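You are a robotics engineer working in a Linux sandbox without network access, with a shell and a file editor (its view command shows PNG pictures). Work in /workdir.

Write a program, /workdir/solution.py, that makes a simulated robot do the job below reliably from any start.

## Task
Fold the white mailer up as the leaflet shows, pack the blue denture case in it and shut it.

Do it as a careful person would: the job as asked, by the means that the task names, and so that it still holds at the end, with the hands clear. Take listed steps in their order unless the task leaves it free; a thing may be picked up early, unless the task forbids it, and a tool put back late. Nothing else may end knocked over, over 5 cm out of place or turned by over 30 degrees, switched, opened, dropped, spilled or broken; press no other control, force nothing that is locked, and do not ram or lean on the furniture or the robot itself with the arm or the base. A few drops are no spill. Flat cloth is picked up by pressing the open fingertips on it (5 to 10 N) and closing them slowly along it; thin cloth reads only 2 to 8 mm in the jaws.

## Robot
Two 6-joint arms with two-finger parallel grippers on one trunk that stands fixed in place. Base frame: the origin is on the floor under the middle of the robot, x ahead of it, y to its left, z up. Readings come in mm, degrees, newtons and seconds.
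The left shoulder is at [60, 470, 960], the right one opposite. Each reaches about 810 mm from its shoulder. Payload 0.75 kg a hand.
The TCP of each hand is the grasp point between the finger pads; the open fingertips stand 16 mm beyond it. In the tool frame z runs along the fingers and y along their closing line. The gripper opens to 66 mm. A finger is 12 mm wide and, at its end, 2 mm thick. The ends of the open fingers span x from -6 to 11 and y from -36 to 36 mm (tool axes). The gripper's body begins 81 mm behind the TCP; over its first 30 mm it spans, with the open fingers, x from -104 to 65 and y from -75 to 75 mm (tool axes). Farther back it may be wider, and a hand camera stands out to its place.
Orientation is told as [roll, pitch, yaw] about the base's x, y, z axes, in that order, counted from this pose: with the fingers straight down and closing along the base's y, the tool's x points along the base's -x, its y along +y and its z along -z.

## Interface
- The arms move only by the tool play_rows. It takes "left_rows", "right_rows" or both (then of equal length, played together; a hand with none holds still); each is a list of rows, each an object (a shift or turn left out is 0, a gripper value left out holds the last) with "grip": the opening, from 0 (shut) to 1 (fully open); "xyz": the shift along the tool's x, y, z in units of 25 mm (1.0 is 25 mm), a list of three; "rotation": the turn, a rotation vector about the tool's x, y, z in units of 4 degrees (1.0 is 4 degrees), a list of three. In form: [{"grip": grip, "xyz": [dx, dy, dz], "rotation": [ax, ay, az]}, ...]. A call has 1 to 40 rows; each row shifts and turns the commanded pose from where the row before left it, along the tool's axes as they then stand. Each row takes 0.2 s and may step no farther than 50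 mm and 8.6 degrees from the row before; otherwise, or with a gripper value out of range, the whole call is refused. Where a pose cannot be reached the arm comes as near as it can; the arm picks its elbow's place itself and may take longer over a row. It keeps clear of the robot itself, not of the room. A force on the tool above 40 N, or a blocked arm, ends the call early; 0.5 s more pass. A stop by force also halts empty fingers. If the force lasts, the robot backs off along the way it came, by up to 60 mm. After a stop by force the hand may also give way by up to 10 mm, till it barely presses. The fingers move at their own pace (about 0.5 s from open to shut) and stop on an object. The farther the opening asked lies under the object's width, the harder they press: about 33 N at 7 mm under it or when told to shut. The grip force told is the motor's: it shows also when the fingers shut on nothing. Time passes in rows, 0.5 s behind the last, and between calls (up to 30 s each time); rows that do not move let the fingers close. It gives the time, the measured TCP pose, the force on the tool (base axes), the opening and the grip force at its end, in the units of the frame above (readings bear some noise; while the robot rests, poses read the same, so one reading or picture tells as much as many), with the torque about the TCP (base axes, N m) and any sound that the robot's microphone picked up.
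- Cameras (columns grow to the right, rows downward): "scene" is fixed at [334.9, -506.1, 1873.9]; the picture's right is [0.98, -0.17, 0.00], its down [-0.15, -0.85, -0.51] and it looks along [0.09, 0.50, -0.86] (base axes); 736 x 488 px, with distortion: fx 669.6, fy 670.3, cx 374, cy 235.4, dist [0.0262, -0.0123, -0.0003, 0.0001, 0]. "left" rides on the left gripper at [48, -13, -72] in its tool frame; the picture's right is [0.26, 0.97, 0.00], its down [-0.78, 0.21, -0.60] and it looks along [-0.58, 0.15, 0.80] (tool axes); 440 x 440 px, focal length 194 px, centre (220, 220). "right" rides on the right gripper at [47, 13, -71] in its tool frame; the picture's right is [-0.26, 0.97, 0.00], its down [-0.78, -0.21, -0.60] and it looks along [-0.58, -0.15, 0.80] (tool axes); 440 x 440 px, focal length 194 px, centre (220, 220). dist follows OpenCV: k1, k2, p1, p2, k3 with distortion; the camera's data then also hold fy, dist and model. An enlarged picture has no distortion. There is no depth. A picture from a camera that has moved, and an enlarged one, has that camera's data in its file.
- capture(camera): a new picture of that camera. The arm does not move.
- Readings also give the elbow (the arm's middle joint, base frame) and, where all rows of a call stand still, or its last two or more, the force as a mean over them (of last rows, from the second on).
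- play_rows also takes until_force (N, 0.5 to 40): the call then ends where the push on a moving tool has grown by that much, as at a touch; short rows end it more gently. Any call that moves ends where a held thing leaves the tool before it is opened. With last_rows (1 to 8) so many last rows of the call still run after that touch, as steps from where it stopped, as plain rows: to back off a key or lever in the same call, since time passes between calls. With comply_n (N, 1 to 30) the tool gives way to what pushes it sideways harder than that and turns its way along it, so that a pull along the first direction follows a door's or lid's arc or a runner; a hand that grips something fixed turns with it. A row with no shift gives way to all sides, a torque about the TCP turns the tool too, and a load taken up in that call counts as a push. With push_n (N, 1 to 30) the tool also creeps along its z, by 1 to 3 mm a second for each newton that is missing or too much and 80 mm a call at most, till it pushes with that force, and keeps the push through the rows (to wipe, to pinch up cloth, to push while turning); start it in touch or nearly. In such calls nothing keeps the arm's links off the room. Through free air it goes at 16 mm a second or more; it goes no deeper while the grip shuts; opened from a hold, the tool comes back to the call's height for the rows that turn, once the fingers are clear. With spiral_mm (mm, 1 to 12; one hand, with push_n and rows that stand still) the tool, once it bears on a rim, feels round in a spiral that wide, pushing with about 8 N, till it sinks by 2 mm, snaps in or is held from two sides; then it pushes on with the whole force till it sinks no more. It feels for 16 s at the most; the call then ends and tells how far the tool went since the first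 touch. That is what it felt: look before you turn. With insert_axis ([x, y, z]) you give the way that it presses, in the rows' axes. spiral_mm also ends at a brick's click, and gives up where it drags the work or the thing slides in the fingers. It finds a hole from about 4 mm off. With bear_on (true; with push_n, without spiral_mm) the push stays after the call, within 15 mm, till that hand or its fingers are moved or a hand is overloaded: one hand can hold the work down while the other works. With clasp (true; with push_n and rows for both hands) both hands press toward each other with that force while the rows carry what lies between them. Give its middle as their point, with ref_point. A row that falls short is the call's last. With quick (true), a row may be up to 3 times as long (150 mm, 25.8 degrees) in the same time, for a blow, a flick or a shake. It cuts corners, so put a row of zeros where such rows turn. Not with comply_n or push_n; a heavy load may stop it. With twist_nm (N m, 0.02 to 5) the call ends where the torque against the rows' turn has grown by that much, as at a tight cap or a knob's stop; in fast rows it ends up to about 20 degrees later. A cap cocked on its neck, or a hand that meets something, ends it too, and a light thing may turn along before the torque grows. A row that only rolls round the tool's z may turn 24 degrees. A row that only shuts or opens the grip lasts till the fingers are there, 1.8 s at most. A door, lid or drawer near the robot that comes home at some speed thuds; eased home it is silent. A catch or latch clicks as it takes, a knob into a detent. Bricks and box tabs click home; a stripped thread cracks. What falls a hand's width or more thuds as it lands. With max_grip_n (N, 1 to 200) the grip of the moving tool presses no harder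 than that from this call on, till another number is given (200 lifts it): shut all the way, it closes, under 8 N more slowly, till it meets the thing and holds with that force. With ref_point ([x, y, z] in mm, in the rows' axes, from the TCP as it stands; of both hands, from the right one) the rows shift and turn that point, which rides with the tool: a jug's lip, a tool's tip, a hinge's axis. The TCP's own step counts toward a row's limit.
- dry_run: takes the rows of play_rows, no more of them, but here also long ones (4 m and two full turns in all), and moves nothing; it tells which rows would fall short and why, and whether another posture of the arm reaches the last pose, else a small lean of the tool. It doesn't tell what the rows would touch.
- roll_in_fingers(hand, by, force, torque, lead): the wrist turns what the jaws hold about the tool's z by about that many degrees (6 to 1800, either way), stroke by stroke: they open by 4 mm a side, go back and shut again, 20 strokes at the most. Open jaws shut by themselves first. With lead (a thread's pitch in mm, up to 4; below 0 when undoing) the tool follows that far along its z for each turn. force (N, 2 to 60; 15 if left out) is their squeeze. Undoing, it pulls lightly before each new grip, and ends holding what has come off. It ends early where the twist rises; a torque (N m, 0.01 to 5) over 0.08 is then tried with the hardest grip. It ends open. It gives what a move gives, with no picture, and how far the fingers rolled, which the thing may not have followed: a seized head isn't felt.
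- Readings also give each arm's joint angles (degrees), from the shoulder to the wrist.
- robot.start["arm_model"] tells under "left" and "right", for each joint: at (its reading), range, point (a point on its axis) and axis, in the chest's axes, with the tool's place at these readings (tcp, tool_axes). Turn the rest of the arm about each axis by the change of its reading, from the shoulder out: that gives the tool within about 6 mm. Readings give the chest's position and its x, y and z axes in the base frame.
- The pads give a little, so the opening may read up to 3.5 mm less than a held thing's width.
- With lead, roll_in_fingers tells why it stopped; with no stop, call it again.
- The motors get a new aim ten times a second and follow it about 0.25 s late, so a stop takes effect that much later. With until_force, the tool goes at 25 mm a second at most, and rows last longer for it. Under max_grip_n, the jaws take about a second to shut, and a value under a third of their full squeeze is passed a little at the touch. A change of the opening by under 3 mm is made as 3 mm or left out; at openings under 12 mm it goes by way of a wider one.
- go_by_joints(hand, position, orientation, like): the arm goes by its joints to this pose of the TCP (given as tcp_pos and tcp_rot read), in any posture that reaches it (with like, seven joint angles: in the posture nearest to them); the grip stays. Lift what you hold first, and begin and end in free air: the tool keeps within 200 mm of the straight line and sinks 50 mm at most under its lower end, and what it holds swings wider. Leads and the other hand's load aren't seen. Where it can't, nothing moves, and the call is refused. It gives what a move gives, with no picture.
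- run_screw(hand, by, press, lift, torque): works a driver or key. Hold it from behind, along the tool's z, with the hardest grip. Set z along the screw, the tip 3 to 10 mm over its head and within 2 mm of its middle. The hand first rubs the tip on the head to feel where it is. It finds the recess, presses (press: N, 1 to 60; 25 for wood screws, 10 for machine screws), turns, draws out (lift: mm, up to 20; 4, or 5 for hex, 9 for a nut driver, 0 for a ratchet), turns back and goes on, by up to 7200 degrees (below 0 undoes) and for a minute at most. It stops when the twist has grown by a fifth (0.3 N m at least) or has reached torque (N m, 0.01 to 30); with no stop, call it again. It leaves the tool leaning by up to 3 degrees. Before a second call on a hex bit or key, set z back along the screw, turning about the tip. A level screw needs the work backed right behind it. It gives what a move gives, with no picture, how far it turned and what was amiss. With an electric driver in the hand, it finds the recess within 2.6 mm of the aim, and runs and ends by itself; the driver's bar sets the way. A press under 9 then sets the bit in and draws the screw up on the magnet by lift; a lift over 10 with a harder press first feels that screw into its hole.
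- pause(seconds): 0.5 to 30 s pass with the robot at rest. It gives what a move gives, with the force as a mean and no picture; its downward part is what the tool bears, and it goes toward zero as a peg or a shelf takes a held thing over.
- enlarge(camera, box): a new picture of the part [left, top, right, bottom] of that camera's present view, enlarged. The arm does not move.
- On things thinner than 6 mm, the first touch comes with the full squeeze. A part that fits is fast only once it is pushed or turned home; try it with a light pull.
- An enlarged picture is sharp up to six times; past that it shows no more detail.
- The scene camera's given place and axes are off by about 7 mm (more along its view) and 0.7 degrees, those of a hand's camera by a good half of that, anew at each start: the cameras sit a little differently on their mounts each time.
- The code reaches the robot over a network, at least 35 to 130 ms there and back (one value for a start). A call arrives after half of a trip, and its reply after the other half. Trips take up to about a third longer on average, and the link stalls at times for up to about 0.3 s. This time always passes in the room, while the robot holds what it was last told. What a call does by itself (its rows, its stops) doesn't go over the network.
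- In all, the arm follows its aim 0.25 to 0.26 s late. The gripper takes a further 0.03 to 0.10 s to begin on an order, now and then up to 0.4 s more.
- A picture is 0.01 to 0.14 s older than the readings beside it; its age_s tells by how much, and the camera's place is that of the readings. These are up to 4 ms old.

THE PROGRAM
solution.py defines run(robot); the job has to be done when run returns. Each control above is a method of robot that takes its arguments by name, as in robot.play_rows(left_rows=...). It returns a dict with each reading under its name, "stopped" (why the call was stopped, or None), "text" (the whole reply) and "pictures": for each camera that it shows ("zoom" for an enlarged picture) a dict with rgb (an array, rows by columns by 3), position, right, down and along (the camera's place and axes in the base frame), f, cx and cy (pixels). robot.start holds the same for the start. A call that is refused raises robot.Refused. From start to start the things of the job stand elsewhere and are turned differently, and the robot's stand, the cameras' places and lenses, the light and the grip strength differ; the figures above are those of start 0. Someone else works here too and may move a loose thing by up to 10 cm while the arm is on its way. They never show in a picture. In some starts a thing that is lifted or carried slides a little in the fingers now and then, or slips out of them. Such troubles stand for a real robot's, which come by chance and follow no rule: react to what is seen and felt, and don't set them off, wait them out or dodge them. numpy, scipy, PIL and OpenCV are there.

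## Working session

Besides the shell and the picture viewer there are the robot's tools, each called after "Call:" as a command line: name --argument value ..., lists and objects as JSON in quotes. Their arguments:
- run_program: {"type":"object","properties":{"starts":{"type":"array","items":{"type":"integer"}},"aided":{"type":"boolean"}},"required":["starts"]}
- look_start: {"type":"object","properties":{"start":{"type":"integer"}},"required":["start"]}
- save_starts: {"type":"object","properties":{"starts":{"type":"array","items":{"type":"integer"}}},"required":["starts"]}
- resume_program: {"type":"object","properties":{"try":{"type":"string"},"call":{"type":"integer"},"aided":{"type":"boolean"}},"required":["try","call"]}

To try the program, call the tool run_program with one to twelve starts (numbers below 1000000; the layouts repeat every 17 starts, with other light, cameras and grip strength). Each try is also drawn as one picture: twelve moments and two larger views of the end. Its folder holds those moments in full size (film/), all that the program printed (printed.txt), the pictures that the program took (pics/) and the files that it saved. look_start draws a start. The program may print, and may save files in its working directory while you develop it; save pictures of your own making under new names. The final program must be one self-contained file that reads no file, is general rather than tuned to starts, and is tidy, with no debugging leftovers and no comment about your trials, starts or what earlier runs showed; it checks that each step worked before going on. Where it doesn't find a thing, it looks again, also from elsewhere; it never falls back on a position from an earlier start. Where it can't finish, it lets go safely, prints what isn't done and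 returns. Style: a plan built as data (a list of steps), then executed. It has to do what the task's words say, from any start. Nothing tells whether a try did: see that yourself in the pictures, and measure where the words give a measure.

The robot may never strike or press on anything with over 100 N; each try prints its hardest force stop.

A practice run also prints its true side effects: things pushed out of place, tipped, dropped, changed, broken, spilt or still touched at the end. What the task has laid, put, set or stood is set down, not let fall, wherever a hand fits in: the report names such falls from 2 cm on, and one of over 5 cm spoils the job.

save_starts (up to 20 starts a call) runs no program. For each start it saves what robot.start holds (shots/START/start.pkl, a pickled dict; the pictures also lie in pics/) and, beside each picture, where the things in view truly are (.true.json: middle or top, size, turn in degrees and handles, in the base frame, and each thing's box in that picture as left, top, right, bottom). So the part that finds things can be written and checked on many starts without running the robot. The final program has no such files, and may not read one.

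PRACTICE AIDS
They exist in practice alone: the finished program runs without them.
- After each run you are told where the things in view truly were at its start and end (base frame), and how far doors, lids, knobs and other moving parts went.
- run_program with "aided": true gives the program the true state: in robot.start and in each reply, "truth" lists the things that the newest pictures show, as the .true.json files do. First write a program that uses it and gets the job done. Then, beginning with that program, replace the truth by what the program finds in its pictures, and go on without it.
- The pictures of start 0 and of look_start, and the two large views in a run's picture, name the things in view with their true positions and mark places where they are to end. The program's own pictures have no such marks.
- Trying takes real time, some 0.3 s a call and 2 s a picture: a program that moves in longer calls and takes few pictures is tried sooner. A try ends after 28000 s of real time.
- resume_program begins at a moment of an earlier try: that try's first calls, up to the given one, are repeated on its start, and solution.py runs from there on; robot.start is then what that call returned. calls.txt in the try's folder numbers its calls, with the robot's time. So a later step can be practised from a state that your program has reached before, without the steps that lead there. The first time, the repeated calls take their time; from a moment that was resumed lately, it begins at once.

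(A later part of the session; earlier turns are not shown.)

```bash
cd /workdir && cat src/d_eye.py src/e_ashape.py
```

```text
# ---------------------------------------------------------------- pictures

def nudge_of(six):
    return pose(from_rotation_vector(six[3:]), six[:3])


def sample(image, pixels):
    pixels = np.clip(pixels, -9, 9999).astype(np.float32)
    if not pixels.size:
        return np.zeros(pixels.shape[:-1] + image.shape[2:])
    flat = pixels.reshape(len(pixels), -1, 2)
    out = cv2.remap(image, flat[..., 0], flat[..., 1], cv2.INTER_LINEAR, borderMode=cv2.BORDER_REPLICATE)
    return out.reshape(pixels.shape[:-1] + image.shape[2:])


class View:
    """A picture, with its camera's lens and place."""

    def __init__(self, picture):
        self.rgb = picture["rgb"].astype(np.float32)
        self.grey = cv2.GaussianBlur(self.rgb.mean(2), (0, 0), 0.7)
        self.size = np.array(self.grey.shape[::-1])
        u, _, v = np.linalg.svd(np.stack([picture[axis] for axis in ("right", "down", "along")], 1))
        self.told = self.frame = pose(u @ v, picture["position"])
        self.focal = np.array([picture["f"], picture.get("fy", picture["f"])])
        self.centre = np.array([picture["cx"], picture["cy"]]) - 0.5
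        self.bulge = picture.get("dist", (0.0, 0.0))[:2]

    def pixels(self, points, frame=None):
        seen = place(inverse(self.frame if frame is None else frame), points)
        ray = seen[..., :2] / np.maximum(seen[..., 2:], 1e-3)
        r2 = np.minimum((ray ** 2).sum(-1, keepdims=True), 1.0)
        return self.centre + self.focal * ray * (1 + self.bulge[0] * r2 + self.bulge[1] * r2 ** 2)

    def on_plane(self, pixels, height):
        ray = (np.asarray(pixels, float) - self.centre) / self.focal
        ray = ray / (1 + self.bulge[0] * (ray ** 2).sum(-1, keepdims=True))
        ray = np.concatenate([ray, np.ones_like(ray[..., :1])], -1) @ self.frame[:3, :3].T
        return self.frame[:3, 3] + ray * (height - self.frame[2, 3]) / ray[..., 2:]

    def shows(self, pixels, margin=3):
        return ((pixels > margin) & (pixels < self.size - 1 - margin)).all(-1)

    def unhidden(self, pixels):
        """False for the part of a hand's picture that its own fingers may fill."""
        on_hand = self.size[0] == self.size[1]
        return (pixels[..., 1] < self.centre[1] - 50 + np.abs(pixels[..., 0] - self.centre[0])) | (not on_hand)


class Chart:
    """A picture laid out on the bench's plane: rows run along x, columns along y."""

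    def __init__(self, view, height, step):
        self.origin, self.step = np.array([100.0, -520.0]), step
        self.cells = np.stack(np.meshgrid(np.arange(100.0, 860.0, step), np.arange(-520.0, 600.0, step),
                                          indexing="ij"), -1)
        self.points = np.concatenate([self.cells, np.full_like(self.cells[..., :1], height)], -1)
        pixels = view.pixels(self.points)
        self.seen = view.shows(pixels) & view.unhidden(pixels)
        blur = 0.4 * step * view.focal[0] / (1.3 * (view.frame[2, 3] - height))
        self.rgb = sample(cv2.GaussianBlur(view.rgb, (0, 0), blur), pixels)
        self.light = np.log(self.rgb.mean(2) + 6)
        self.slope = np.stack(np.gradient(self.light), -1) * self.seen[..., None]

    def indices(self, points):
        return np.rint((np.asarray(points)[..., 1::-1] - self.origin[::-1]) / self.step).astype(np.int32)

    def at(self, image, points):
        return sample(image, (np.asarray(points)[..., 1::-1] - self.origin[::-1]) / self.step)


# ---------------------------------------------------------------- the flat blank

RIM = np.c_[OUTLINE[1], np.full(len(OUTLINE[1]), CARD)][OUTLINE[3]]
RIM_OUT = np.c_[OUTLINE[2], np.zeros(len(OUTLINE[2]))][OUTLINE[3]]


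def search_blank(view, height):
    """The flat blank's rough pose anywhere on the bench, and how much of its outline is seen there."""
    chart = Chart(view, height + CARD, 4.0)
    slope = chart.slope / (np.linalg.norm(chart.slope, axis=2, keepdims=True) + 0.03)
    reach, best = 68, (-1.0, None)
    for yaw in range(-180, 180, 2):
        cells = np.rint(RIM @ turn_z(yaw).T / chart.step).astype(int) + reach
        score = 0.0
        for axis in range(2):
            kernel = np.zeros((2 * reach + 1,) * 2, np.float32)
            np.add.at(kernel, (cells[:, 0], cells[:, 1]), -(RIM_OUT @ turn_z(yaw).T)[:, axis] / len(RIM))
            score = score + cv2.filter2D(slope[..., axis].copy(), -1, kernel, borderType=cv2.BORDER_CONSTANT)
        if score.max() > best[0]:
            cell = np.unravel_index(score.argmax(), score.shape)
            best = (score.max(), pose(turn_z(yaw), (*chart.cells[cell], height)))
    return best[::-1]


def edge_normals(view, points, along, outward):
    pixels = view.pixels(points)
    tangent = view.pixels(points + 0.5 * along) - pixels
    normals = tangent[:, ::-1] * (1, -1) / (np.linalg.norm(tangent, axis=1, keepdims=True) + 1e-9)
    side = ((view.pixels(points + 0.5 * outward) - pixels) * normals).sum(1, keepdims=True)
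    return pixels, normals * np.where(side < 0, -1, 1)


def nearest_peak(strength, offsets, clear, reach):
    """For each row of edge strengths the offset and the height of the nearest clear peak."""
    rows = np.arange(len(strength))
    k = ((np.minimum(strength, clear) + 0.1 * strength) * np.exp(-0.5 * (offsets / reach) ** 2))[:, 1:-1].argmax(1) + 1
    for _ in range(3):
        climb = (strength[rows, k + 1] > strength[rows, k]).astype(int) - (strength[rows, k - 1] > strength[rows, k])
        k = np.clip(k + climb, 1, len(offsets) - 2)
    a, b, c = (strength[rows, k + d] for d in (-1, 0, 1))
    return offsets[k] + (offsets[1] - offsets[0]) * np.clip(0.5 * (a - c) / (a - 2 * b + c - 1e-6), -1, 1), b


def fit_lines(misses, start, spread, found, noise):
    """Robust least squares with a prior about zero; gives the parameters and the last misses."""
    x = start
    base = misses(x)
    slopes = np.stack([(misses(x + 0.01 * step) - base) / 0.01 for step in np.diag(spread)], 1)
    for _ in range(4):
        weight = found / (1 + (base / noise) ** 2) ** 2 / (4 * noise) ** 2
        normal = slopes.T @ (slopes * weight[:, None]) + np.eye(len(x))
        step = np.linalg.solve(normal, -slopes.T @ (weight * base) - x / spread)
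        x, base = x + step * spread, base + slopes @ step
    return x, base


def fit_blank(view, blank_at, spread, reaches):
    """Fits the parameters of the flat blank's pose to its bright outline; gives them, the number of
    outline points that agree and the number in view."""
    x, spread = np.zeros(len(spread)), np.asarray(spread, float)
    for reach in reaches:
        blank = blank_at(x)
        outward = RIM_OUT @ blank[:3, :3].T
        pixels, normals = edge_normals(view, place(blank, RIM), np.cross(blank[:3, 2], outward), outward)
        offsets = np.arange(-reach - 1, reach + 5.01, 0.5)
        grey = sample(view.grey, pixels[:, None] + offsets[:, None] * normals[:, None])
        shown = view.shows(pixels)
        if shown.sum() < 30:
            return x, 0, 1
        white = np.percentile(grey[shown], 85)
        free = (grey[:, :-10] > 0.5 * white) & (grey[:, 10:] > 0.22 * white)
        shift, height = nearest_peak((grey[:, :-10] - grey[:, 2:-8]) * free / white, offsets[1:-9], 0.1, reach)
        found, goal = shown & (height > 0.03), (pixels * normals).sum(1) + shift
        x, misses = fit_lines(lambda p: (view.pixels(place(blank_at(p), RIM)) * normals).sum(1) - goal,
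                              x, spread, found, max(0.5, reach / 4))
    return x, int((found & (np.abs(misses) < 1.0)).sum()), int((shown & free.any(1)).sum())


# ---------------------------------------------------------------- the bench and the case

def blank_cover(chart, poses, panels=PANELS):
    """The chart's cells under the flat blank's panels, at any of some poses."""
    covered = np.zeros(chart.seen.shape, np.uint8)
    for blank in poses:
        for name in panels:
            outline = PANELS[name][3]
            cv2.fillPoly(covered, [chart.indices(place(blank, np.c_[outline, np.zeros(len(outline))]))], 1)
    return covered > 0


def clearance(chart, taken):
    """For each cell the distance in mm to the nearest one that is taken."""
    return chart.step * cv2.distanceTransform((~taken).astype(np.uint8), cv2.DIST_L2, 5)


def find_bench_edge(views, blank):
    """The edge of the bench at which the hands can best work, as a frame on it with its y pointing inward.
    Only lines at the bench's height fall together when pictures from many places are laid on its plane."""
    lines, weights = 0.0, 0.5
    for view in views:
        chart = Chart(view, blank[2, 3], 2.0)
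        slope = chart.slope[..., 0] + 1j * chart.slope[..., 1]
        weight = chart.seen * (view.focal[0] / np.linalg.norm(chart.points - view.frame[:3, 3], axis=2)) ** 2
        lines, weights = lines + weight * slope ** 2 / (np.abs(slope) ** 2 + 0.0009), weights + weight
    chosen = (chart.cells[..., 0] > PLATE_X + 30) & (clearance(chart, blank_cover(chart, [blank])) > 5) & (weights > 0.8)
    cells, lines, found = chart.cells[chosen], (lines / weights)[chosen], []
    for heading in np.arange(80.0, 280.0, 0.5):
        normal = turn_z(heading)[:2, 0]
        votes = 2.0 * (lines * np.exp(-2j * np.radians(heading))).real.clip(0)
        where = (cells @ normal + 1200.0) / 2.0
        score = sum(np.bincount(where.astype(int) + k, votes * share, 1200)
                    for k, share in enumerate((1 - where % 1, where % 1)))
        score = score - np.maximum(np.roll(score, 4), np.roll(score, -4))
        far = 2.0 * np.arange(1200) - 1200.0
        score[far < blank[:2, 3] @ normal + 30] = 0
        found.append((score.max(), heading, far[score.argmax()]))
    plain = [line for line in found if line[0] > 90]
    if not plain:
        return None
    _, heading, far = max(plain, key=lambda line: (abs(line[1] - 225) < 25, line[0]))
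    return level(*(far * turn_z(heading)[:2, 0]), blank[2, 3], heading + 90)


CASE_WIDTH, CASE_LENGTH, CASE_HEIGHT = 56.0, 80.0, 28.0


def case_hull(corner=14.0):
    ring = np.radians(np.arange(0.0, 360.0, 15.0) + 7.5)
    ring = np.stack([np.cos(ring), np.sin(ring)], 1)
    middles = np.sign(ring) * (CASE_WIDTH / 2 - corner, CASE_LENGTH / 2 - corner)
    return np.vstack([np.c_[middles + (corner - inset) * ring, np.full(len(ring), z)]
                      for inset, z in ((2.5, 0.5), (0.0, 4.0), (0.0, CASE_HEIGHT - 4.0), (3.0, CASE_HEIGHT))])


CASE_HULL = case_hull()


def blueness(rgb):
    rgb = cv2.GaussianBlur(rgb, (0, 0), 0.7)
    return (rgb[..., 2] - rgb[..., 0]) / (rgb.sum(2) / 1.5 + 20)


def blue_patches(view):
    """The outlines of the blue things in a picture, with parts that a label divides joined, largest first."""
    blue = blueness(view.rgb)
    plain = np.median(blue)
    mask = (blue > plain + max(0.16, 0.45 * (np.percentile(blue, 99.9) - plain))).astype(np.uint8)
    mask = cv2.medianBlur(mask, 3)
    reach = int(np.sqrt(mask.sum()) * 0.5) | 1
    count, labels = cv2.connectedComponents(cv2.dilate(mask, np.ones((reach, reach), np.uint8)))
    patches = [np.argwhere((labels == k) & (mask > 0))[:, ::-1] for k in range(1, count)]
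    return sorted((p for p in patches if len(p) > 40), key=len, reverse=True)


def fit_case(view, patch, height, hidden, shade, yaw):
    """Fits the case's outline to a patch, beginning at a heading; so many millimetres of its foot are lost in shade."""
    compass = np.radians(np.arange(0.0, 360.0, 7.5))
    compass = np.stack([np.cos(compass), np.sin(compass)])
    extent, middle = (patch @ compass).max(0), view.on_plane(patch.mean(0), height + 22)
    pixel = place(inverse(view.frame), middle)[2] / view.focal[0]

    def case_at(x):
        return level(middle[0] + x[0], middle[1] + x[1], height, x[2])

    def spans(x):
        return view.pixels(place(case_at(x), CASE_HULL)) @ compass

    x = np.array([0.0, 0.0, yaw])
    for noise in (12.0, 6.0, 3.0, 1.5, 1.0):
        outermost = CASE_HULL[spans(x).argmax(0)]
        shown, foot = ~hidden(place(case_at(x), outermost)), outermost[:, 2] < CASE_HEIGHT / 2
        x, left = fit_lines(lambda x: pixel * (spans(x).max(0) - extent - 0.25) - shade * foot,
                            x, np.array([50.0, 50.0, 900.0]), shown, noise)
    left = np.abs(left - np.clip(left, -1.5 * foot, 3.0 * foot))
    return case_at(x), np.percentile(left[shown], 85) if shown.mean() > 0.4 else np.inf


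def find_case(view, height, hidden=lambda points: np.zeros(len(points), bool), shade=0.0):
    """The pose of the case standing on a surface at this height, and how far the open part of its outline misses, in mm."""
    fits = [fit_case(view, patch, height, hidden, shade, yaw) for patch in blue_patches(view)[:3] for yaw in range(-75, 90, 30)]
    return min([(None, np.inf)] + fits, key=lambda fit: fit[1])


# ---------------------------------------------------------------- the mailer in any state of folding

NAMES = list(PANELS)
PARENT = np.array([NAMES.index(panel[0] or "floor") for panel in PANELS.values()])


def edge_table():
    """Points on the cut edges, and on both faces of each crease: panel, point, outward normal, and face (0 if cut)."""
    panel, points, normals, cut = OUTLINE
    pivots, aways = (np.array([p[k] for p in PANELS.values()], float)[panel] for k in (1, 2))
    hinge = ~cut & (panel > 0) & (np.abs(((points - pivots) * aways).sum(1)) < 0.1)
    rows = [np.c_[panel, points, normals, np.full(len(panel), face)][chosen]
            for face, chosen in ((0, cut), (1, hinge), (-1, hinge))]
    return np.vstack(rows)


def panel_map():
    """For each square millimetre of the flat blank, the panel that it belongs to."""
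    cells = np.stack(np.meshgrid(np.arange(-200, 201.0), np.arange(-110, 261.0), indexing="ij"), -1)
    owner = np.full(cells.shape[:2], -1)
    for k, panel in enumerate(PANELS.values()):
        owner[inside_outline(panel[3], cells.reshape(-1, 2) + 0.01).reshape(owner.shape)] = k
    return owner


EDGES, PANEL_MAP = edge_table(), panel_map()
LOCKED = (89.5, 94.0, 85.0)
SIDE_CURLS = [LOCKED] + [(outer, *curl) for outer in range(0, 90, 6)
                         for curl in ((3, 3), (20, 8), (45, 10), (45, 35), (45, 62), (60, 72))]


def side_creases(hand):
    return [f"{hand} {part}" for part in ("outer", "top", "inner")]


def is_locked(angles, hand):
    outer, top, inner = (angles[name] for name in side_creases(hand))
    return outer > 80 and top + inner > 160


def with_locks(angles):
    """A rolled side wall fixes its own creases, those of its ears and of the walls that they hang on."""
    held = {}
    for hand in HANDS:
        if is_locked(angles, hand):
            held.update(zip(side_creases(hand), LOCKED))
            held.update(dict.fromkeys(("front", "back", f"{hand} front ear", f"{hand} back ear"), 89.2))
    return {**angles, **held}, held


def moved_by(crease):
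    """The numbers of the panels that swing about a crease."""
    return [NAMES.index(crease)] + [k for name in CREASES if PANELS[name][0] == crease for k in moved_by(name)]


def frames_of(box, angles):
    return box @ np.array(list(panel_frames(angles).values()))


def hidden_by_panels(frames, points, eye):
    """For each panel and each point, whether the panel stands between the point and the eye."""
    local = (points - frames[:, None, :3, 3]) @ frames[:, :3, :3]
    ray = (eye - frames[:, None, :3, 3]) @ frames[:, :3, :3] - local
    share = (CARD / 2 - local[..., 2]) / (ray[..., 2] + 1e-9)
    cells = np.clip(local[..., :2] + share[..., None] * ray[..., :2] + (200.5, 110.5), 0, (400, 370)).astype(int)
    return (share > 0.001) & (PANEL_MAP[cells[..., 0], cells[..., 1]] == np.arange(len(frames))[:, None])


class Outlook:
    """The edges of the mailer that a camera would see, were it to stand so."""

    def __init__(self, view, box, angles, edges=EDGES):
        frames, eye = frames_of(box, angles), view.frame[:3, 3]
        panel, face = edges[:, 0].astype(int), edges[:, 5]
        eyes = ((eye - frames[:, None, :3, 3]) @ frames[:, :3, :3])[:, 0]
        facing, bend = np.sign(eyes[:, 2] - CARD / 2), np.array([angles.get(name, 0.0) for name in NAMES])[panel]
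        side = np.where(face == 0, facing[panel], face)
        half = np.radians(bend / 2) * np.abs(face)
        flat = np.c_[edges[:, 1:3] - (side * np.sin(half) * CARD / 2)[:, None] * edges[:, 3:5],
                     CARD / 2 * (1 + side * np.cos(half))]
        self.panel, self.flat = panel, flat
        points = self.points(frames)
        hidden = hidden_by_panels(frames, points, eye)
        hidden[panel, np.arange(len(panel))] = False
        hidden[np.where(face == 0, panel, PARENT[panel]), np.arange(len(panel))] = False
        seen = ~hidden.any(0) & ((face == 0) | (np.abs(bend) > 25) & ((facing[panel] == face) | (facing[PARENT[panel]] == face)))
        self.panel, self.flat, self.cut, points = panel[seen], flat[seen], face[seen] == 0, points[seen]
        axes, normal = frames[self.panel, :3, :3], edges[seen, 3:5]
        outward, through = (axes[..., :2] @ normal[..., None])[..., 0], -CARD * side[seen, None] * axes[..., 2]
        striped = self.cut & (((eye - points) * outward).sum(1) > 0)
        along = np.cross(axes[..., 2], outward)
        self.pixels, self.normals = edge_normals(view, points, along, outward + striped[:, None] * through)
        self.stripe = striped * ((view.pixels(points + through) - self.pixels) * self.normals).sum(1)
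        slant_ = np.linalg.norm(np.cross(along, (eye - points) / np.linalg.norm(eye - points, axis=1, keepdims=True)), axis=1)
        self.weight = slant_ * np.where(self.cut, 1.0, 0.5)

    def points(self, frames):
        return (frames[self.panel, :3, :3] @ self.flat[..., None])[..., 0] + frames[self.panel, :3, 3]


class Likeness:
    """How well a picture of the scene bears out one state of the mailer or another."""

    def __init__(self, view):
        self.view = view
        self.scale = view.focal[0] / 1300.0
        rgb = cv2.GaussianBlur(view.rgb, (0, 0), 0.7)
        white = np.percentile(view.grey, 95)
        light = np.log(rgb + 0.1 * white)
        self.layers = np.dstack([light[..., 2], light[..., 0], cv2.GaussianBlur(light[..., 0] - light[..., 2], (0, 0), 1.0)])
        size = int(5 * self.scale) * 2 + 1
        disc = cv2.getStructuringElement(cv2.MORPH_ELLIPSE, (size, size))
        dark = (view.grey < 0.27 * white).astype(np.uint8)
        dark = cv2.morphologyEx(cv2.morphologyEx(dark, cv2.MORPH_OPEN, disc), cv2.MORPH_CLOSE, disc, iterations=2)
        self.clear = 1.0 - cv2.dilate(dark, np.ones((3, 3), np.uint8)).astype(np.float32)

    def strengths(self, outlook, offsets):
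        """How plainly an edge shows at each of some offsets from each of the outlook's points, and their weights."""
        def across(shift):
            return sample(self.layers, outlook.pixels[:, None] + (offsets + shift)[..., None] * outlook.normals[:, None])

        step, middle = across(-1.0) - across(1.0), outlook.stripe[:, None] / 2
        striped = outlook.stripe[:, None] > 1.2
        brown = across(middle)[..., 2] - (across(-2.5)[..., 2] + across(2 * middle + 2.5)[..., 2]) / 2
        plain = np.where(outlook.cut[:, None], np.maximum(step[..., 1], -0.6 * step[..., 1]), np.abs(step[..., 1])) / 0.08
        strength = np.where(striped, 0.5 * np.clip(step[..., 0] / 0.2, 0, 3) + 0.6 * np.clip(brown / 0.06, 0, 2), plain)
        inside = outlook.pixels - 2 * outlook.normals
        return strength, outlook.weight * self.view.shows(outlook.pixels) * sample(self.clear, inside), striped[:, 0]

    def score(self, box, angles, slack=1.0, edges=EDGES):
        """The length of edge that shows where it should, less what is missing; and the whole length in view."""
        offsets = np.arange(-2 * slack, 2 * slack + 0.1, 1.0)
        strength, weight, striped = self.strengths(Outlook(self.view, box, angles, edges), offsets)
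        found = (np.minimum(strength, 1.0) * np.exp(-0.5 * (offsets / (1.5 * slack)) ** 2)).max(1)
        weight = weight * (1 + striped)
        return weight @ (found - 0.4), weight.sum()

    def refine(self, box, angles, reaches):
        """Fits the mailer's place and creases to the edges near by."""
        def state(x):
            return slid(box, x[:3]), {name: angles[name] + change for name, change in zip(CREASES, x[3:])}

        angles, held = with_locks(angles)
        spread = np.r_[4.0, 4.0, 2.0, [0.3 if name in held else 3.0 for name in CREASES]]
        x = np.zeros(len(spread))
        for reach in reaches:
            outlook, offsets = Outlook(self.view, *state(x)), np.arange(-reach - 1, reach + 1.01, 0.5)
            strength, weight, _ = self.strengths(outlook, offsets)
            shift, height = nearest_peak(strength, offsets, 1.0, reach)
            goal = (outlook.pixels * outlook.normals).sum(1) + shift
            x, _ = fit_lines(lambda p: (self.view.pixels(outlook.points(frames_of(*state(p)))) * outlook.normals).sum(1) - goal,
                             x, spread, weight * np.clip(height, 0, 1) * (height > 0.3), max(0.7, reach / 4))
        return state(x)

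    def places(self, box, angles, far, turned, step):
        """The likeliest places of the mailer within some distance and turn, by the run of the picture's lines."""
        down, right = np.gradient(cv2.GaussianBlur(self.layers[..., 0], (0, 0), 1.2))
        lines = (right + 1j * down) ** 2 / (right ** 2 + down ** 2 + 0.0004) * self.clear
        lines = cv2.GaussianBlur(np.dstack([lines.real, lines.imag]).astype(np.float32), (0, 0), 0.5 * step * self.scale)
        shifts = np.stack(np.meshgrid(*[np.arange(-far, far + 0.1, step)] * 2), -1).reshape(-1, 2)
        found = []
        for yaw in np.arange(-turned, turned + 0.1, 0.6 * step):
            at = slid(box, (0, 0, yaw))
            outlook = Outlook(self.view, at, angles, EDGES[::4])
            points, run = outlook.points(frames_of(at, angles)), (outlook.normals @ (1, 1j)) ** 2
            moves = np.array([self.view.pixels(points + way) - outlook.pixels for way in box[:3, :2].T])
            seen = sample(lines, outlook.pixels + np.tensordot(shifts, moves, 1))
            score = (seen[..., 0] * run.real + seen[..., 1] * run.imag) @ outlook.weight
            found += [(score[k], *shifts[k], yaw) for k in np.argsort(-score)[:12]]
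        chosen = []
        for _, *x in sorted(found, reverse=True):
            if all(np.abs(np.subtract(x, other)).max() > 1.5 * step for other in chosen):
                chosen.append(x)
        return [slid(box, x) for x in chosen[:4]]

    def scan(self, box, angles, name, wide):
        """The likeliest angle of one crease, or the likeliest curl of a whole side wall."""
        step = {"back": 1.5, "lid": 1.5}.get(name, 3.0)
        changes = np.arange(-30.0, 125.0, step) - angles[name] if wide else np.arange(-5, 6) * step
        options = [{name: angles[name] + change} for change in changes]
        if wide and name.endswith("outer"):
            creases = [NAMES[k] for k in moved_by(name)]
            options = [dict(zip(creases, curl)) for curl in SIDE_CURLS + [[angles[crease] for crease in creases]]]
        edges = EDGES[np.isin(EDGES[:, 0], moved_by(name))][::2]
        return {**angles, **max(options, key=lambda option: self.score(box, {**angles, **option}, 1.5, edges)[0]
                                - (0.02 if wide else 0.2) * abs(option[name] - angles[name]))}

    def polish(self, box, angles, creases=()):
        """Searches near by, one thing at a time, and some creases over their whole range; gives the score too."""
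        for _ in range(2):
            for name in dict.fromkeys((*creases, "front", "back", "lid")):
                if name.endswith("outer") or name not in with_locks(angles)[1]:
                    angles = self.scan(box, angles, name, name in creases)
            for way in np.diag([1.0, 1.0, 0.4]):
                box = max((slid(box, far * way) for far in np.arange(-5.0, 5.1, 1.0)),
                          key=lambda at: self.score(at, angles, 1.0, EDGES[::2])[0])
            box, angles = self.refine(box, angles, (2, 2))
        return (*self.score(box, angles), box, angles)

    def fit(self, box, angles, creases, far=12.0, turned=6.0, step=2.5):
        """The state that fits best, and a measure of how much of it shows."""
        fits = [self.refine(at, angles, (4, 2)) for at in self.places(box, angles, far, turned, step)]
        fits = sorted(fits, key=lambda fit: -self.score(*fit)[0])[:2]
        fits = [(*self.polish(*fit, wide), wide) for fit in fits for wide in {(), tuple(creases)}]
        score, length, box, angles, _ = max(fits, key=lambda fit: fit[0] - 6 * bool(fit[4]))
        return box, angles, score / (length + 60)
```

```bash
cd /workdir && cat src/e_cal.py src/f_room.py
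```

```text
# ---------------------------------------------------------------- calibrating arms and cameras on the flat blank

BENCH_HEIGHT = 740.0  # a first guess only; the cameras measure it
MIDDLE = np.array([388.0, 52.0])  # where both hands work well
OFFSET_SPREAD = np.array([1.0, 0.6, 0.6, 2.2, 2.0, 2.5])
MOUNT_SPREAD = np.array([3.0, 3.0, 4.0, 0.45, 0.45, 0.45])
SCENE_SPREAD = np.array([6.0, 6.0, 10.0, 0.6, 0.6, 0.6])
SIGHT_NOISE = np.array([0.5, 0.5, 0.5, 0.2, 0.2, 0.2])
MARKS = np.array([(x, y, CARD) for x in (-150.0, 150.0) for y in (-80.0, 200.0)])


def rough_turn(view, blank):
    """The turn of a hand's camera that best lays the blank's outline on the bright edges of its picture."""
    light = cv2.GaussianBlur(np.log(view.grey + 0.3 * np.percentile(view.grey, 95)), (0, 0), 2.5)
    slope = np.stack(np.gradient(light)[::-1], -1)
    slope = slope / (np.linalg.norm(slope, axis=2, keepdims=True) + 0.01)
    points, outward = place(blank, RIM[::2]), RIM_OUT[::2] @ blank[:3, :3].T
    normals = edge_normals(view, points, np.cross(UP, outward), outward)[1]

    def score(angles):
        pixels = view.pixels(points, view.frame @ pose(from_rotation_vector(angles)))
        return -((sample(slope, pixels) * normals).sum(1) * view.shows(pixels)).sum()

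    steps = np.arange(-9.0, 9.1, 1.0)
    return pose(from_rotation_vector(max(((a, b, c) for a in steps for b in steps for c in steps[::3]), key=score)))


@dataclass
class Sight:
    """A hand's picture of the flat blank, and where the blank lay in it, in the camera's frame."""
    hand: str
    reading: np.ndarray
    view: View
    lie: int
    blank: np.ndarray = None


class Eyes:
    """The cameras, with what has been learnt of their true places."""

    def __init__(self, rig):
        self.rig = rig
        start = rig.robot.start["pictures"]
        self.scene = View(start["scene"])
        self.lenses = {hand: View(start[hand]) for hand in HANDS}
        self.told_mounts = {hand: inverse(arm.tool) @ self.lenses[hand].told for hand, arm in rig.arms.items()}
        self.mounts = dict(self.told_mounts)
        self.lies, self.sights, self.scene_views = [], [], []

    def overview(self):
        view = View(self.rig.robot.capture(camera="scene")["pictures"]["scene"])
        view.frame = self.scene.frame
        return view

    def close_up(self, points, margin=25.0):
        """An enlarged picture of the scene round some points."""
        scale = self.scene.focal[0] / np.linalg.norm(points.mean(0) - self.scene.frame[:3, 3])
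        pixels, size = self.scene.pixels(points), self.scene.size
        low, high = pixels.min(0) - margin * scale, pixels.max(0) + margin * scale
        half = size / 2 * np.clip(((high - low) / size).max(), 1 / 6, 1.0)
        middle = np.clip((low + high) / 2, half, size - half)
        box = [int(v) for v in (*np.ceil(middle - half), *np.floor(middle + half))]
        view = View(self.rig.robot.enlarge(camera="scene", box=box)["pictures"]["zoom"])
        view.frame = self.relaid(view)
        return view

    def track(self, box, angles, creases):
        """The mailer's place and creases as the scene camera shows them; if it is not near by, it is sought farther off."""
        def near(at):
            likeness = Likeness(self.close_up(box_points(at, angles), 45.0))
            first = likeness.fit(at, angles, creases)
            if first[2] > 0.4:
                return first
            return max(first, likeness.fit(*first[:2], ["back", "lid", *creases]), key=lambda f: f[2])

        fit = near(box)
        if fit[2] < 0.36:
            wide = Likeness(self.close_up(box_points(box, angles), 140.0))
            fit = max(fit, near(wide.fit(box, angles, creases, 125.0, 45.0, 5.0)[0]), key=lambda f: f[2])
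        if fit[2] < 0.25:
            raise Failure("the mailer is not to be seen")
        return fit

    def hand_view(self, hand):
        view = View(self.rig.robot.capture(camera=hand)["pictures"][hand])
        view.frame = self.rig.arms[hand].tool @ self.mounts[hand]
        return view

    def hidden_share(self, hand, q, height):
        """How much of an arm stands between the scene camera and the middle of the bench."""
        below = self.scene.on_plane(self.scene.pixels(np.vstack(arm_points(hand, q))), height)
        return np.clip(1.5 - np.linalg.norm(below[:, :2] - MIDDLE - (60.0, -20.0), axis=1) / 320.0, 0.0, 1.0).mean()

    def viewpoints(self, hand, blank, count, seed):
        """Postures over the work, as unlike as can be, from which the hand's camera sees much of the blank."""
        chance, lens, height = np.random.default_rng(seed), self.lenses[hand], blank[2, 3]
        middle, rim, found = np.r_[(blank[:2, 3] + MIDDLE) / 2, height], place(blank, RIM[::4]), []
        for _ in range(2500):
            spot = middle + chance.uniform((-80, -100, 95), (60, 80, 135))
            heading = bearing(spot - SHOULDER[hand]) + chance.uniform(-55, 55)
            tool = pose(attitude(heading, chance.uniform(5, 58), chance.uniform(-180, 180)), spot)
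            q = easy_posture(hand, tool, 15.0)
            if q is not None and room(hand, q, height + 60) > 14:
                pixels = lens.pixels(rim, tool @ self.mounts[hand])
                found.append(((lens.shows(pixels, 15) & lens.unhidden(pixels)).mean(), q))
        found = np.array([q for _, q in sorted(found, key=lambda f: -f[0])[:max(40, len(found) // 4)]])
        weights, chosen = np.array([2.0, 1.0, 1.0, 0.8, 1.0, 0.5]), [found[0]]
        while len(chosen) < count:
            apart = np.linalg.norm((found[:, None] - np.array(chosen)) * weights, axis=2).min(1)
            chosen.append(found[apart.argmax()])
        return sorted(chosen, key=lambda q: q[5])

    def measure(self, sight):
        """Finds the blank in a hand's picture, starting from where it is expected."""
        view, lie = sight.view, self.lies[sight.lie]
        view.frame = forward(sight.hand, sight.reading + self.rig.arms[sight.hand].offsets) @ self.mounts[sight.hand]
        view.frame = view.frame @ rough_turn(view, lie)
        x, good, shown = fit_blank(view, lambda p: lie @ nudge_of(p), [20, 20, 20, 6, 6, 6], (12, 8, 5, 4, 3, 2, 2))
        sight.blank = inverse(view.frame) @ lie @ nudge_of(x) if good > max(130, 0.75 * shown) else None

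    def adjust(self):
        """Fits joint offsets, camera mounts and the blank's places to all sights; gives the typical miss in mm."""
        sights, first = [s for s in self.sights if s.blank is not None], self.lies
        spread = np.r_[OFFSET_SPREAD, MOUNT_SPREAD, OFFSET_SPREAD, MOUNT_SPREAD, 20.0, [15.0, 15.0, 2.0] * len(first)]

        def unpack(z):
            x = z * spread
            offsets = dict(zip(HANDS, (x[:6], x[12:18])))
            mounts = {hand: self.told_mounts[hand] @ nudge_of(x[k:k + 6]) for hand, k in zip(HANDS, (6, 18))}
            lift = pose(position=x[24] * UP)
            return offsets, mounts, [lift @ slid(lie, p) for lie, p in zip(first, x[25:].reshape(-1, 3))]

        def misses(z):
            offsets, mounts, lies = unpack(z)
            rows = []
            for s in sights:
                seen = lies[s.lie] @ inverse(s.blank) @ inverse(mounts[s.hand])
                step = inverse(forward(s.hand, s.reading + offsets[s.hand])) @ seen
                rows.append(np.r_[step[:3, 3], rotation_vector(step[:3, :3])])
            return np.array(rows)

        def costs(z):
            scaled = misses(z) / SIGHT_NOISE
            return np.r_[(scaled / (1 + (scaled ** 2).sum(1, keepdims=True) / 25) ** 0.25).ravel(), z]

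        z = least_squares(costs, np.zeros(len(spread)), diff_step=1e-4, max_nfev=25).x
        offsets, self.mounts, self.lies = unpack(z)
        for hand, arm in self.rig.arms.items():
            arm.correct(offsets[hand])
        return np.median(np.linalg.norm(misses(z)[:, :3], axis=1))

    def place_scene(self):
        """Corrects the scene camera's place so that the blank, wherever it was seen, comes to lie where it truly lay."""
        def costs(z):
            frame = self.scene.told @ nudge_of(z * SCENE_SPREAD)
            return np.r_[np.ravel([view.pixels(place(lie, MARKS), frame @ inverse(self.scene.told) @ view.told) - pixels
                                   for (view, pixels), lie in zip(self.scene_views, self.lies)]) / 0.4, z]

        self.scene.frame = self.scene.told @ nudge_of(least_squares(costs, np.zeros(6), diff_step=1e-4).x * SCENE_SPREAD)

    def find_blank(self):
        """Finds the flat blank with the scene camera; gives the number of the place where it lies."""
        height = self.lies[-1][2, 3] if self.lies else BENCH_HEIGHT
        rough = search_blank(self.overview(), height)[0]
        view = self.close_up(place(rough, RIM))
        blank = rough @ level(*fit_blank(view, lambda p: rough @ level(*p), [10, 10, 20, 3], (12, 8, 5, 3, 2))[0])
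        x, good, shown = fit_blank(view, lambda p: blank @ nudge_of(p), [5, 5, 5, 1, 1, 1], (3, 2))
        if good < max(200, 0.5 * shown):
            raise Failure("the flat mailer is not to be seen")
        seen = place(blank @ nudge_of(x), MARKS)
        if not self.lies or np.abs(self.scene_views[-1][0].pixels(seen, self.relaid(self.scene_views[-1][0]))
                                   - self.scene_views[-1][1]).max() > 2.5:
            self.lies = self.lies + [level(*blank[:2, 3], self.lies[0][2, 3] if self.lies else blank[2, 3], bearing(blank[:, 0]))]
            self.scene_views.append((view, view.pixels(seen)))
        return len(self.lies) - 1

    def relaid(self, view):
        """The true frame of a picture of the scene camera."""
        return self.scene.frame @ inverse(self.scene.told) @ view.told


# ---------------------------------------------------------------- making room on the bench

EDGE_INSET = 70.0  # the floor's middle lies this far in when the front wall overhangs the edge
SLANT_YAW = -45.0  # so turned, the lid is toward the left hand and the front wall toward the right
WORK_INSET, WORK_YAW = 84.0, -80.0
CASE_RING = CASE_HULL[24:48:2] * (1, 1, 0)
BLANK_RING = RIM[::6]
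DRAG_SPOTS = [(0, -20), (0, 80), (0, 175), (0, 228)] + [(s * x, y) for s in (-1, 1)
                                                        for x, y in ((105, 10), (165, 0), (45, 140), (88, 160), (98, 75))]


def between(a, b, count=8):
    return [blend(a, b, k / count) for k in range(count + 1)]


def in_reach(case, margin=0.0):
    """Whether the right hand can get at the case to slide it."""
    return np.linalg.norm((case[:3, 3] - SHOULDER["right"])[:2]) < 700 - margin


def touching(point, axes, opening=0.0):
    """The tool pose in which the lowest edge of the fingertips rests on a level surface at a point."""
    low = ((finger_edges(0, opening, np.zeros(1)) - TIP) @ axes.T)[:, 2].min()
    return pose(axes, point - low * UP - axes @ TIP)


def best_pressing(hand, spots, turns, floor, tall=None, leans=(22, 34, 45, 53)):
    """The roomiest way for a hand to press along a row of spots while it turns with them: the room, and the tools."""
    best, radial = (-np.inf, None), bearing(spots[len(spots) // 2] - SHOULDER[hand]) - np.mean(turns)
    for lean in leans:
        for swing in (0, -25, 25, -50, 50):
            tools = [touching(spot, attitude(radial + swing + turned, lean, 0)) for spot, turned in zip(spots, turns)]
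            postures = [easy_posture(hand, tool) for tool in tools]
            if all(q is not None for q in postures):
                least = min(room(hand, q, floor) for q in postures)
                if tall is not None:
                    least = min(least, min(hand_gap(tool, tall) for tool in tools) - 8)
                best = max(best, (min(least, 14) - 0.02 * (abs(swing) + lean), tools), key=lambda b: b[0])
        if best[0] > 11:
            break
    return best


class Room:
    """Where the bench ends and what else stands on it, and from that where the work is to be done."""

    def __init__(self, scene, edge, blank, case):
        self.edge, self.height = edge, edge[2, 3]
        self.chart = chart = Chart(scene, self.height, 4.0)
        own = blank_cover(chart, [blank]).astype(np.uint8)
        shaded = np.vstack([CASE_HULL, CASE_HULL * (1.5, 1.35, 0)])
        cv2.fillConvexPoly(own, cv2.convexHull(chart.indices(
            scene.on_plane(scene.pixels(place(case, shaded)), self.height))), 1)
        steep = np.linalg.norm(cv2.GaussianBlur(chart.slope, (0, 0), 0.8), axis=2) > 0.05
        things = steep & (clearance(chart, own > 0) > 9) & (self.inset(chart.points) > 15) & (chart.cells[..., 0] > 270)
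        self.free = clearance(chart, things & (clearance(chart, ~chart.seen) > 9))
        self.known = np.minimum(self.free, clearance(chart, ~chart.seen))
        self.overhang = max((edge @ level(along, EDGE_INSET, 0, 0) for along in np.arange(-900.0, 900.0, 5.0)),
                            key=lambda at: min(self.gap(self.free, at, BLANK_RING), 22) - 0.3 * abs(at[0, 3] - 370))
        slanting = abs(bearing(edge[:, 0]) - SLANT_YAW) < 25
        self.slant = self.overhang if slanting else level(MIDDLE[0] - 35, MIDDLE[1] - 35, self.height, SLANT_YAW)
        self.work = level(*MIDDLE, self.height, WORK_YAW)
        self.work[:3, 3] += edge[:3, 1] * max(0.0, WORK_INSET - self.inset(self.work[:3, 3]))

    def inset(self, points):
        return place(inverse(self.edge), points)[..., 1]

    def gap(self, distances, at, ring):
        return self.chart.at(distances, place(at, ring)).min()

    def crowding(self, distances, route, ring, wanted):
        """How much a thing that is slid along a route comes nearer to others than is wanted."""
        poses = [at for a, b in zip(route, route[1:]) for at in between(a, b)[1:]]
        return np.mean([max(0.0, wanted - self.gap(distances, at, ring)) ** 2 for at in poses])

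    def route(self, distances, start, goal, ring, wanted):
        """Poses by which a thing is slid to a goal, round what is in its way."""
        chance, half = np.random.default_rng(0), blend(start, goal, 0.5)
        routes = [[start, goal]]
        if self.crowding(distances, routes[0], ring, wanted) > 4:
            routes += [[start, slid(half, chance.normal(0, (60, 60, 2 + gap(start, goal)[1] / 3))), goal] for _ in range(150)]

        def cost(route):
            length = sum(np.dot(gap(a, b), (1, 2)) for a, b in zip(route, route[1:]))
            off_bench = max(0.0, 60 - min(self.inset(at[:3, 3]) for at in route))
            return length + 8 * self.crowding(distances, route, ring, wanted) + 20 * off_bench

        return min(routes, key=cost)

    def blank_route(self, blank, goal):
        return self.route(self.free, blank, goal, BLANK_RING, 14)

    def work_zone(self, blank):
        """Distances from all that the blank and the fingers will sweep over."""
        route = self.blank_route(blank, self.overhang) + [self.slant]
        swept = blank_cover(self.chart, [at for a, b in zip(route, route[1:]) for at in between(a, b)])
        flat = [name for name in PANELS if name.endswith(("floor", "outer", "top", "inner"))]
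        swept |= blank_cover(self.chart, between(self.slant, self.work) + [slid(self.work, (90, 0, 0))], flat)
        return clearance(self.chart, swept)

    def case_stroke(self, start, goal, tall=None):
        """How best to slide the case from one pose to another: the room, the tools and the hand."""
        poses = between(start, goal, 2)
        spots = [at[:3, 3] + CASE_HEIGHT * UP for at in poses]
        turns = [wrap(bearing(at[:, 0]) - bearing(start[:, 0])) for at in poses]
        return max(((*best_pressing(hand, spots, turns, self.height + CASE_HEIGHT + 3, tall, (22, 34, 45)), hand)
                    for hand in HANDS), key=lambda option: option[0])

    def case_places(self, case, distances, turns):
        """Poses near by where the case would stand free, each with its room."""
        near = (distances > 28) & (self.inset(self.chart.points) > 34) & (self.chart.cells[..., 0] > 300)
        near &= np.linalg.norm(self.chart.points - case[:3, 3], axis=2) < 330
        places = (pose(case[:3, :3] @ turn_z(turned), point) for point in self.chart.points[::2, ::2][near[::2, ::2]]
                  for turned in turns)
        return ((at, self.gap(distances, at, CASE_RING)) for at in places)

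    def case_parking(self, case, blank):
        """Where to slide the case so that it is out of the way and can be fetched later."""
        zone = self.work_zone(blank)
        now = np.minimum(self.free, clearance(self.chart, blank_cover(self.chart, [blank])))
        places = sorted(((sum(gap(case, at)) + 9 * max(0.0, 20 - spare) + 6 * max(0.0, 48 - self.inset(at[:3, 3])), at)
                         for at, spare in self.case_places(case, np.minimum(zone, self.known), (0, -15, 15, -30, 30))
                         if spare > 6 and in_reach(at)), key=lambda p: p[0])
        options = []
        for cost, at in places[:400:2]:
            cost += 4 * self.crowding(now, [case, at], CASE_RING, 10)
            if not options or cost < min(options, key=lambda o: o[0])[0]:
                least = self.case_stroke(case, at)[0]
                options += [(cost + 25 * max(0.0, 6 - least), at)] * bool(least > 0)
        if not options:
            raise Failure("there is no free place for the case")
        return min(options, key=lambda o: o[0])[1]

    def blank_stroke(self, blank, goal):
        """A stroke of both hands that takes the blank toward a goal: its end, and each hand's spot and tools."""
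        for share in (1.0, 0.7, 0.5, 0.33, 0.2):
            poses = between(blank, blend(blank, goal, share), 4)
            tracks = {spot: np.array([place(at, (*spot, CARD)) for at in poses]) for spot in DRAG_SPOTS}
            tracks = {spot: track for spot, track in tracks.items() if self.inset(track).min() > 25}
            ways = {hand: {spot: best_pressing(hand, track, np.zeros(5), self.height + 15) for spot, track in tracks.items()}
                    for hand in HANDS}
            pairs = [(min(ways["left"][a][0], ways["right"][b][0], ((tracks[a] - tracks[b])[:, 1].min() - 110) / 4)
                      + 0.01 * np.linalg.norm(np.subtract(a, b)), a, b) for a in tracks for b in tracks]
            if pairs and max(pairs)[0] > 6:
                spots = dict(zip(HANDS, max(pairs)[1:]))
                return poses[-1], {hand: (spot, ways[hand][spot][1][0][:3, :3]) for hand, spot in spots.items()}
        raise Failure("the hands cannot reach the blank")
```

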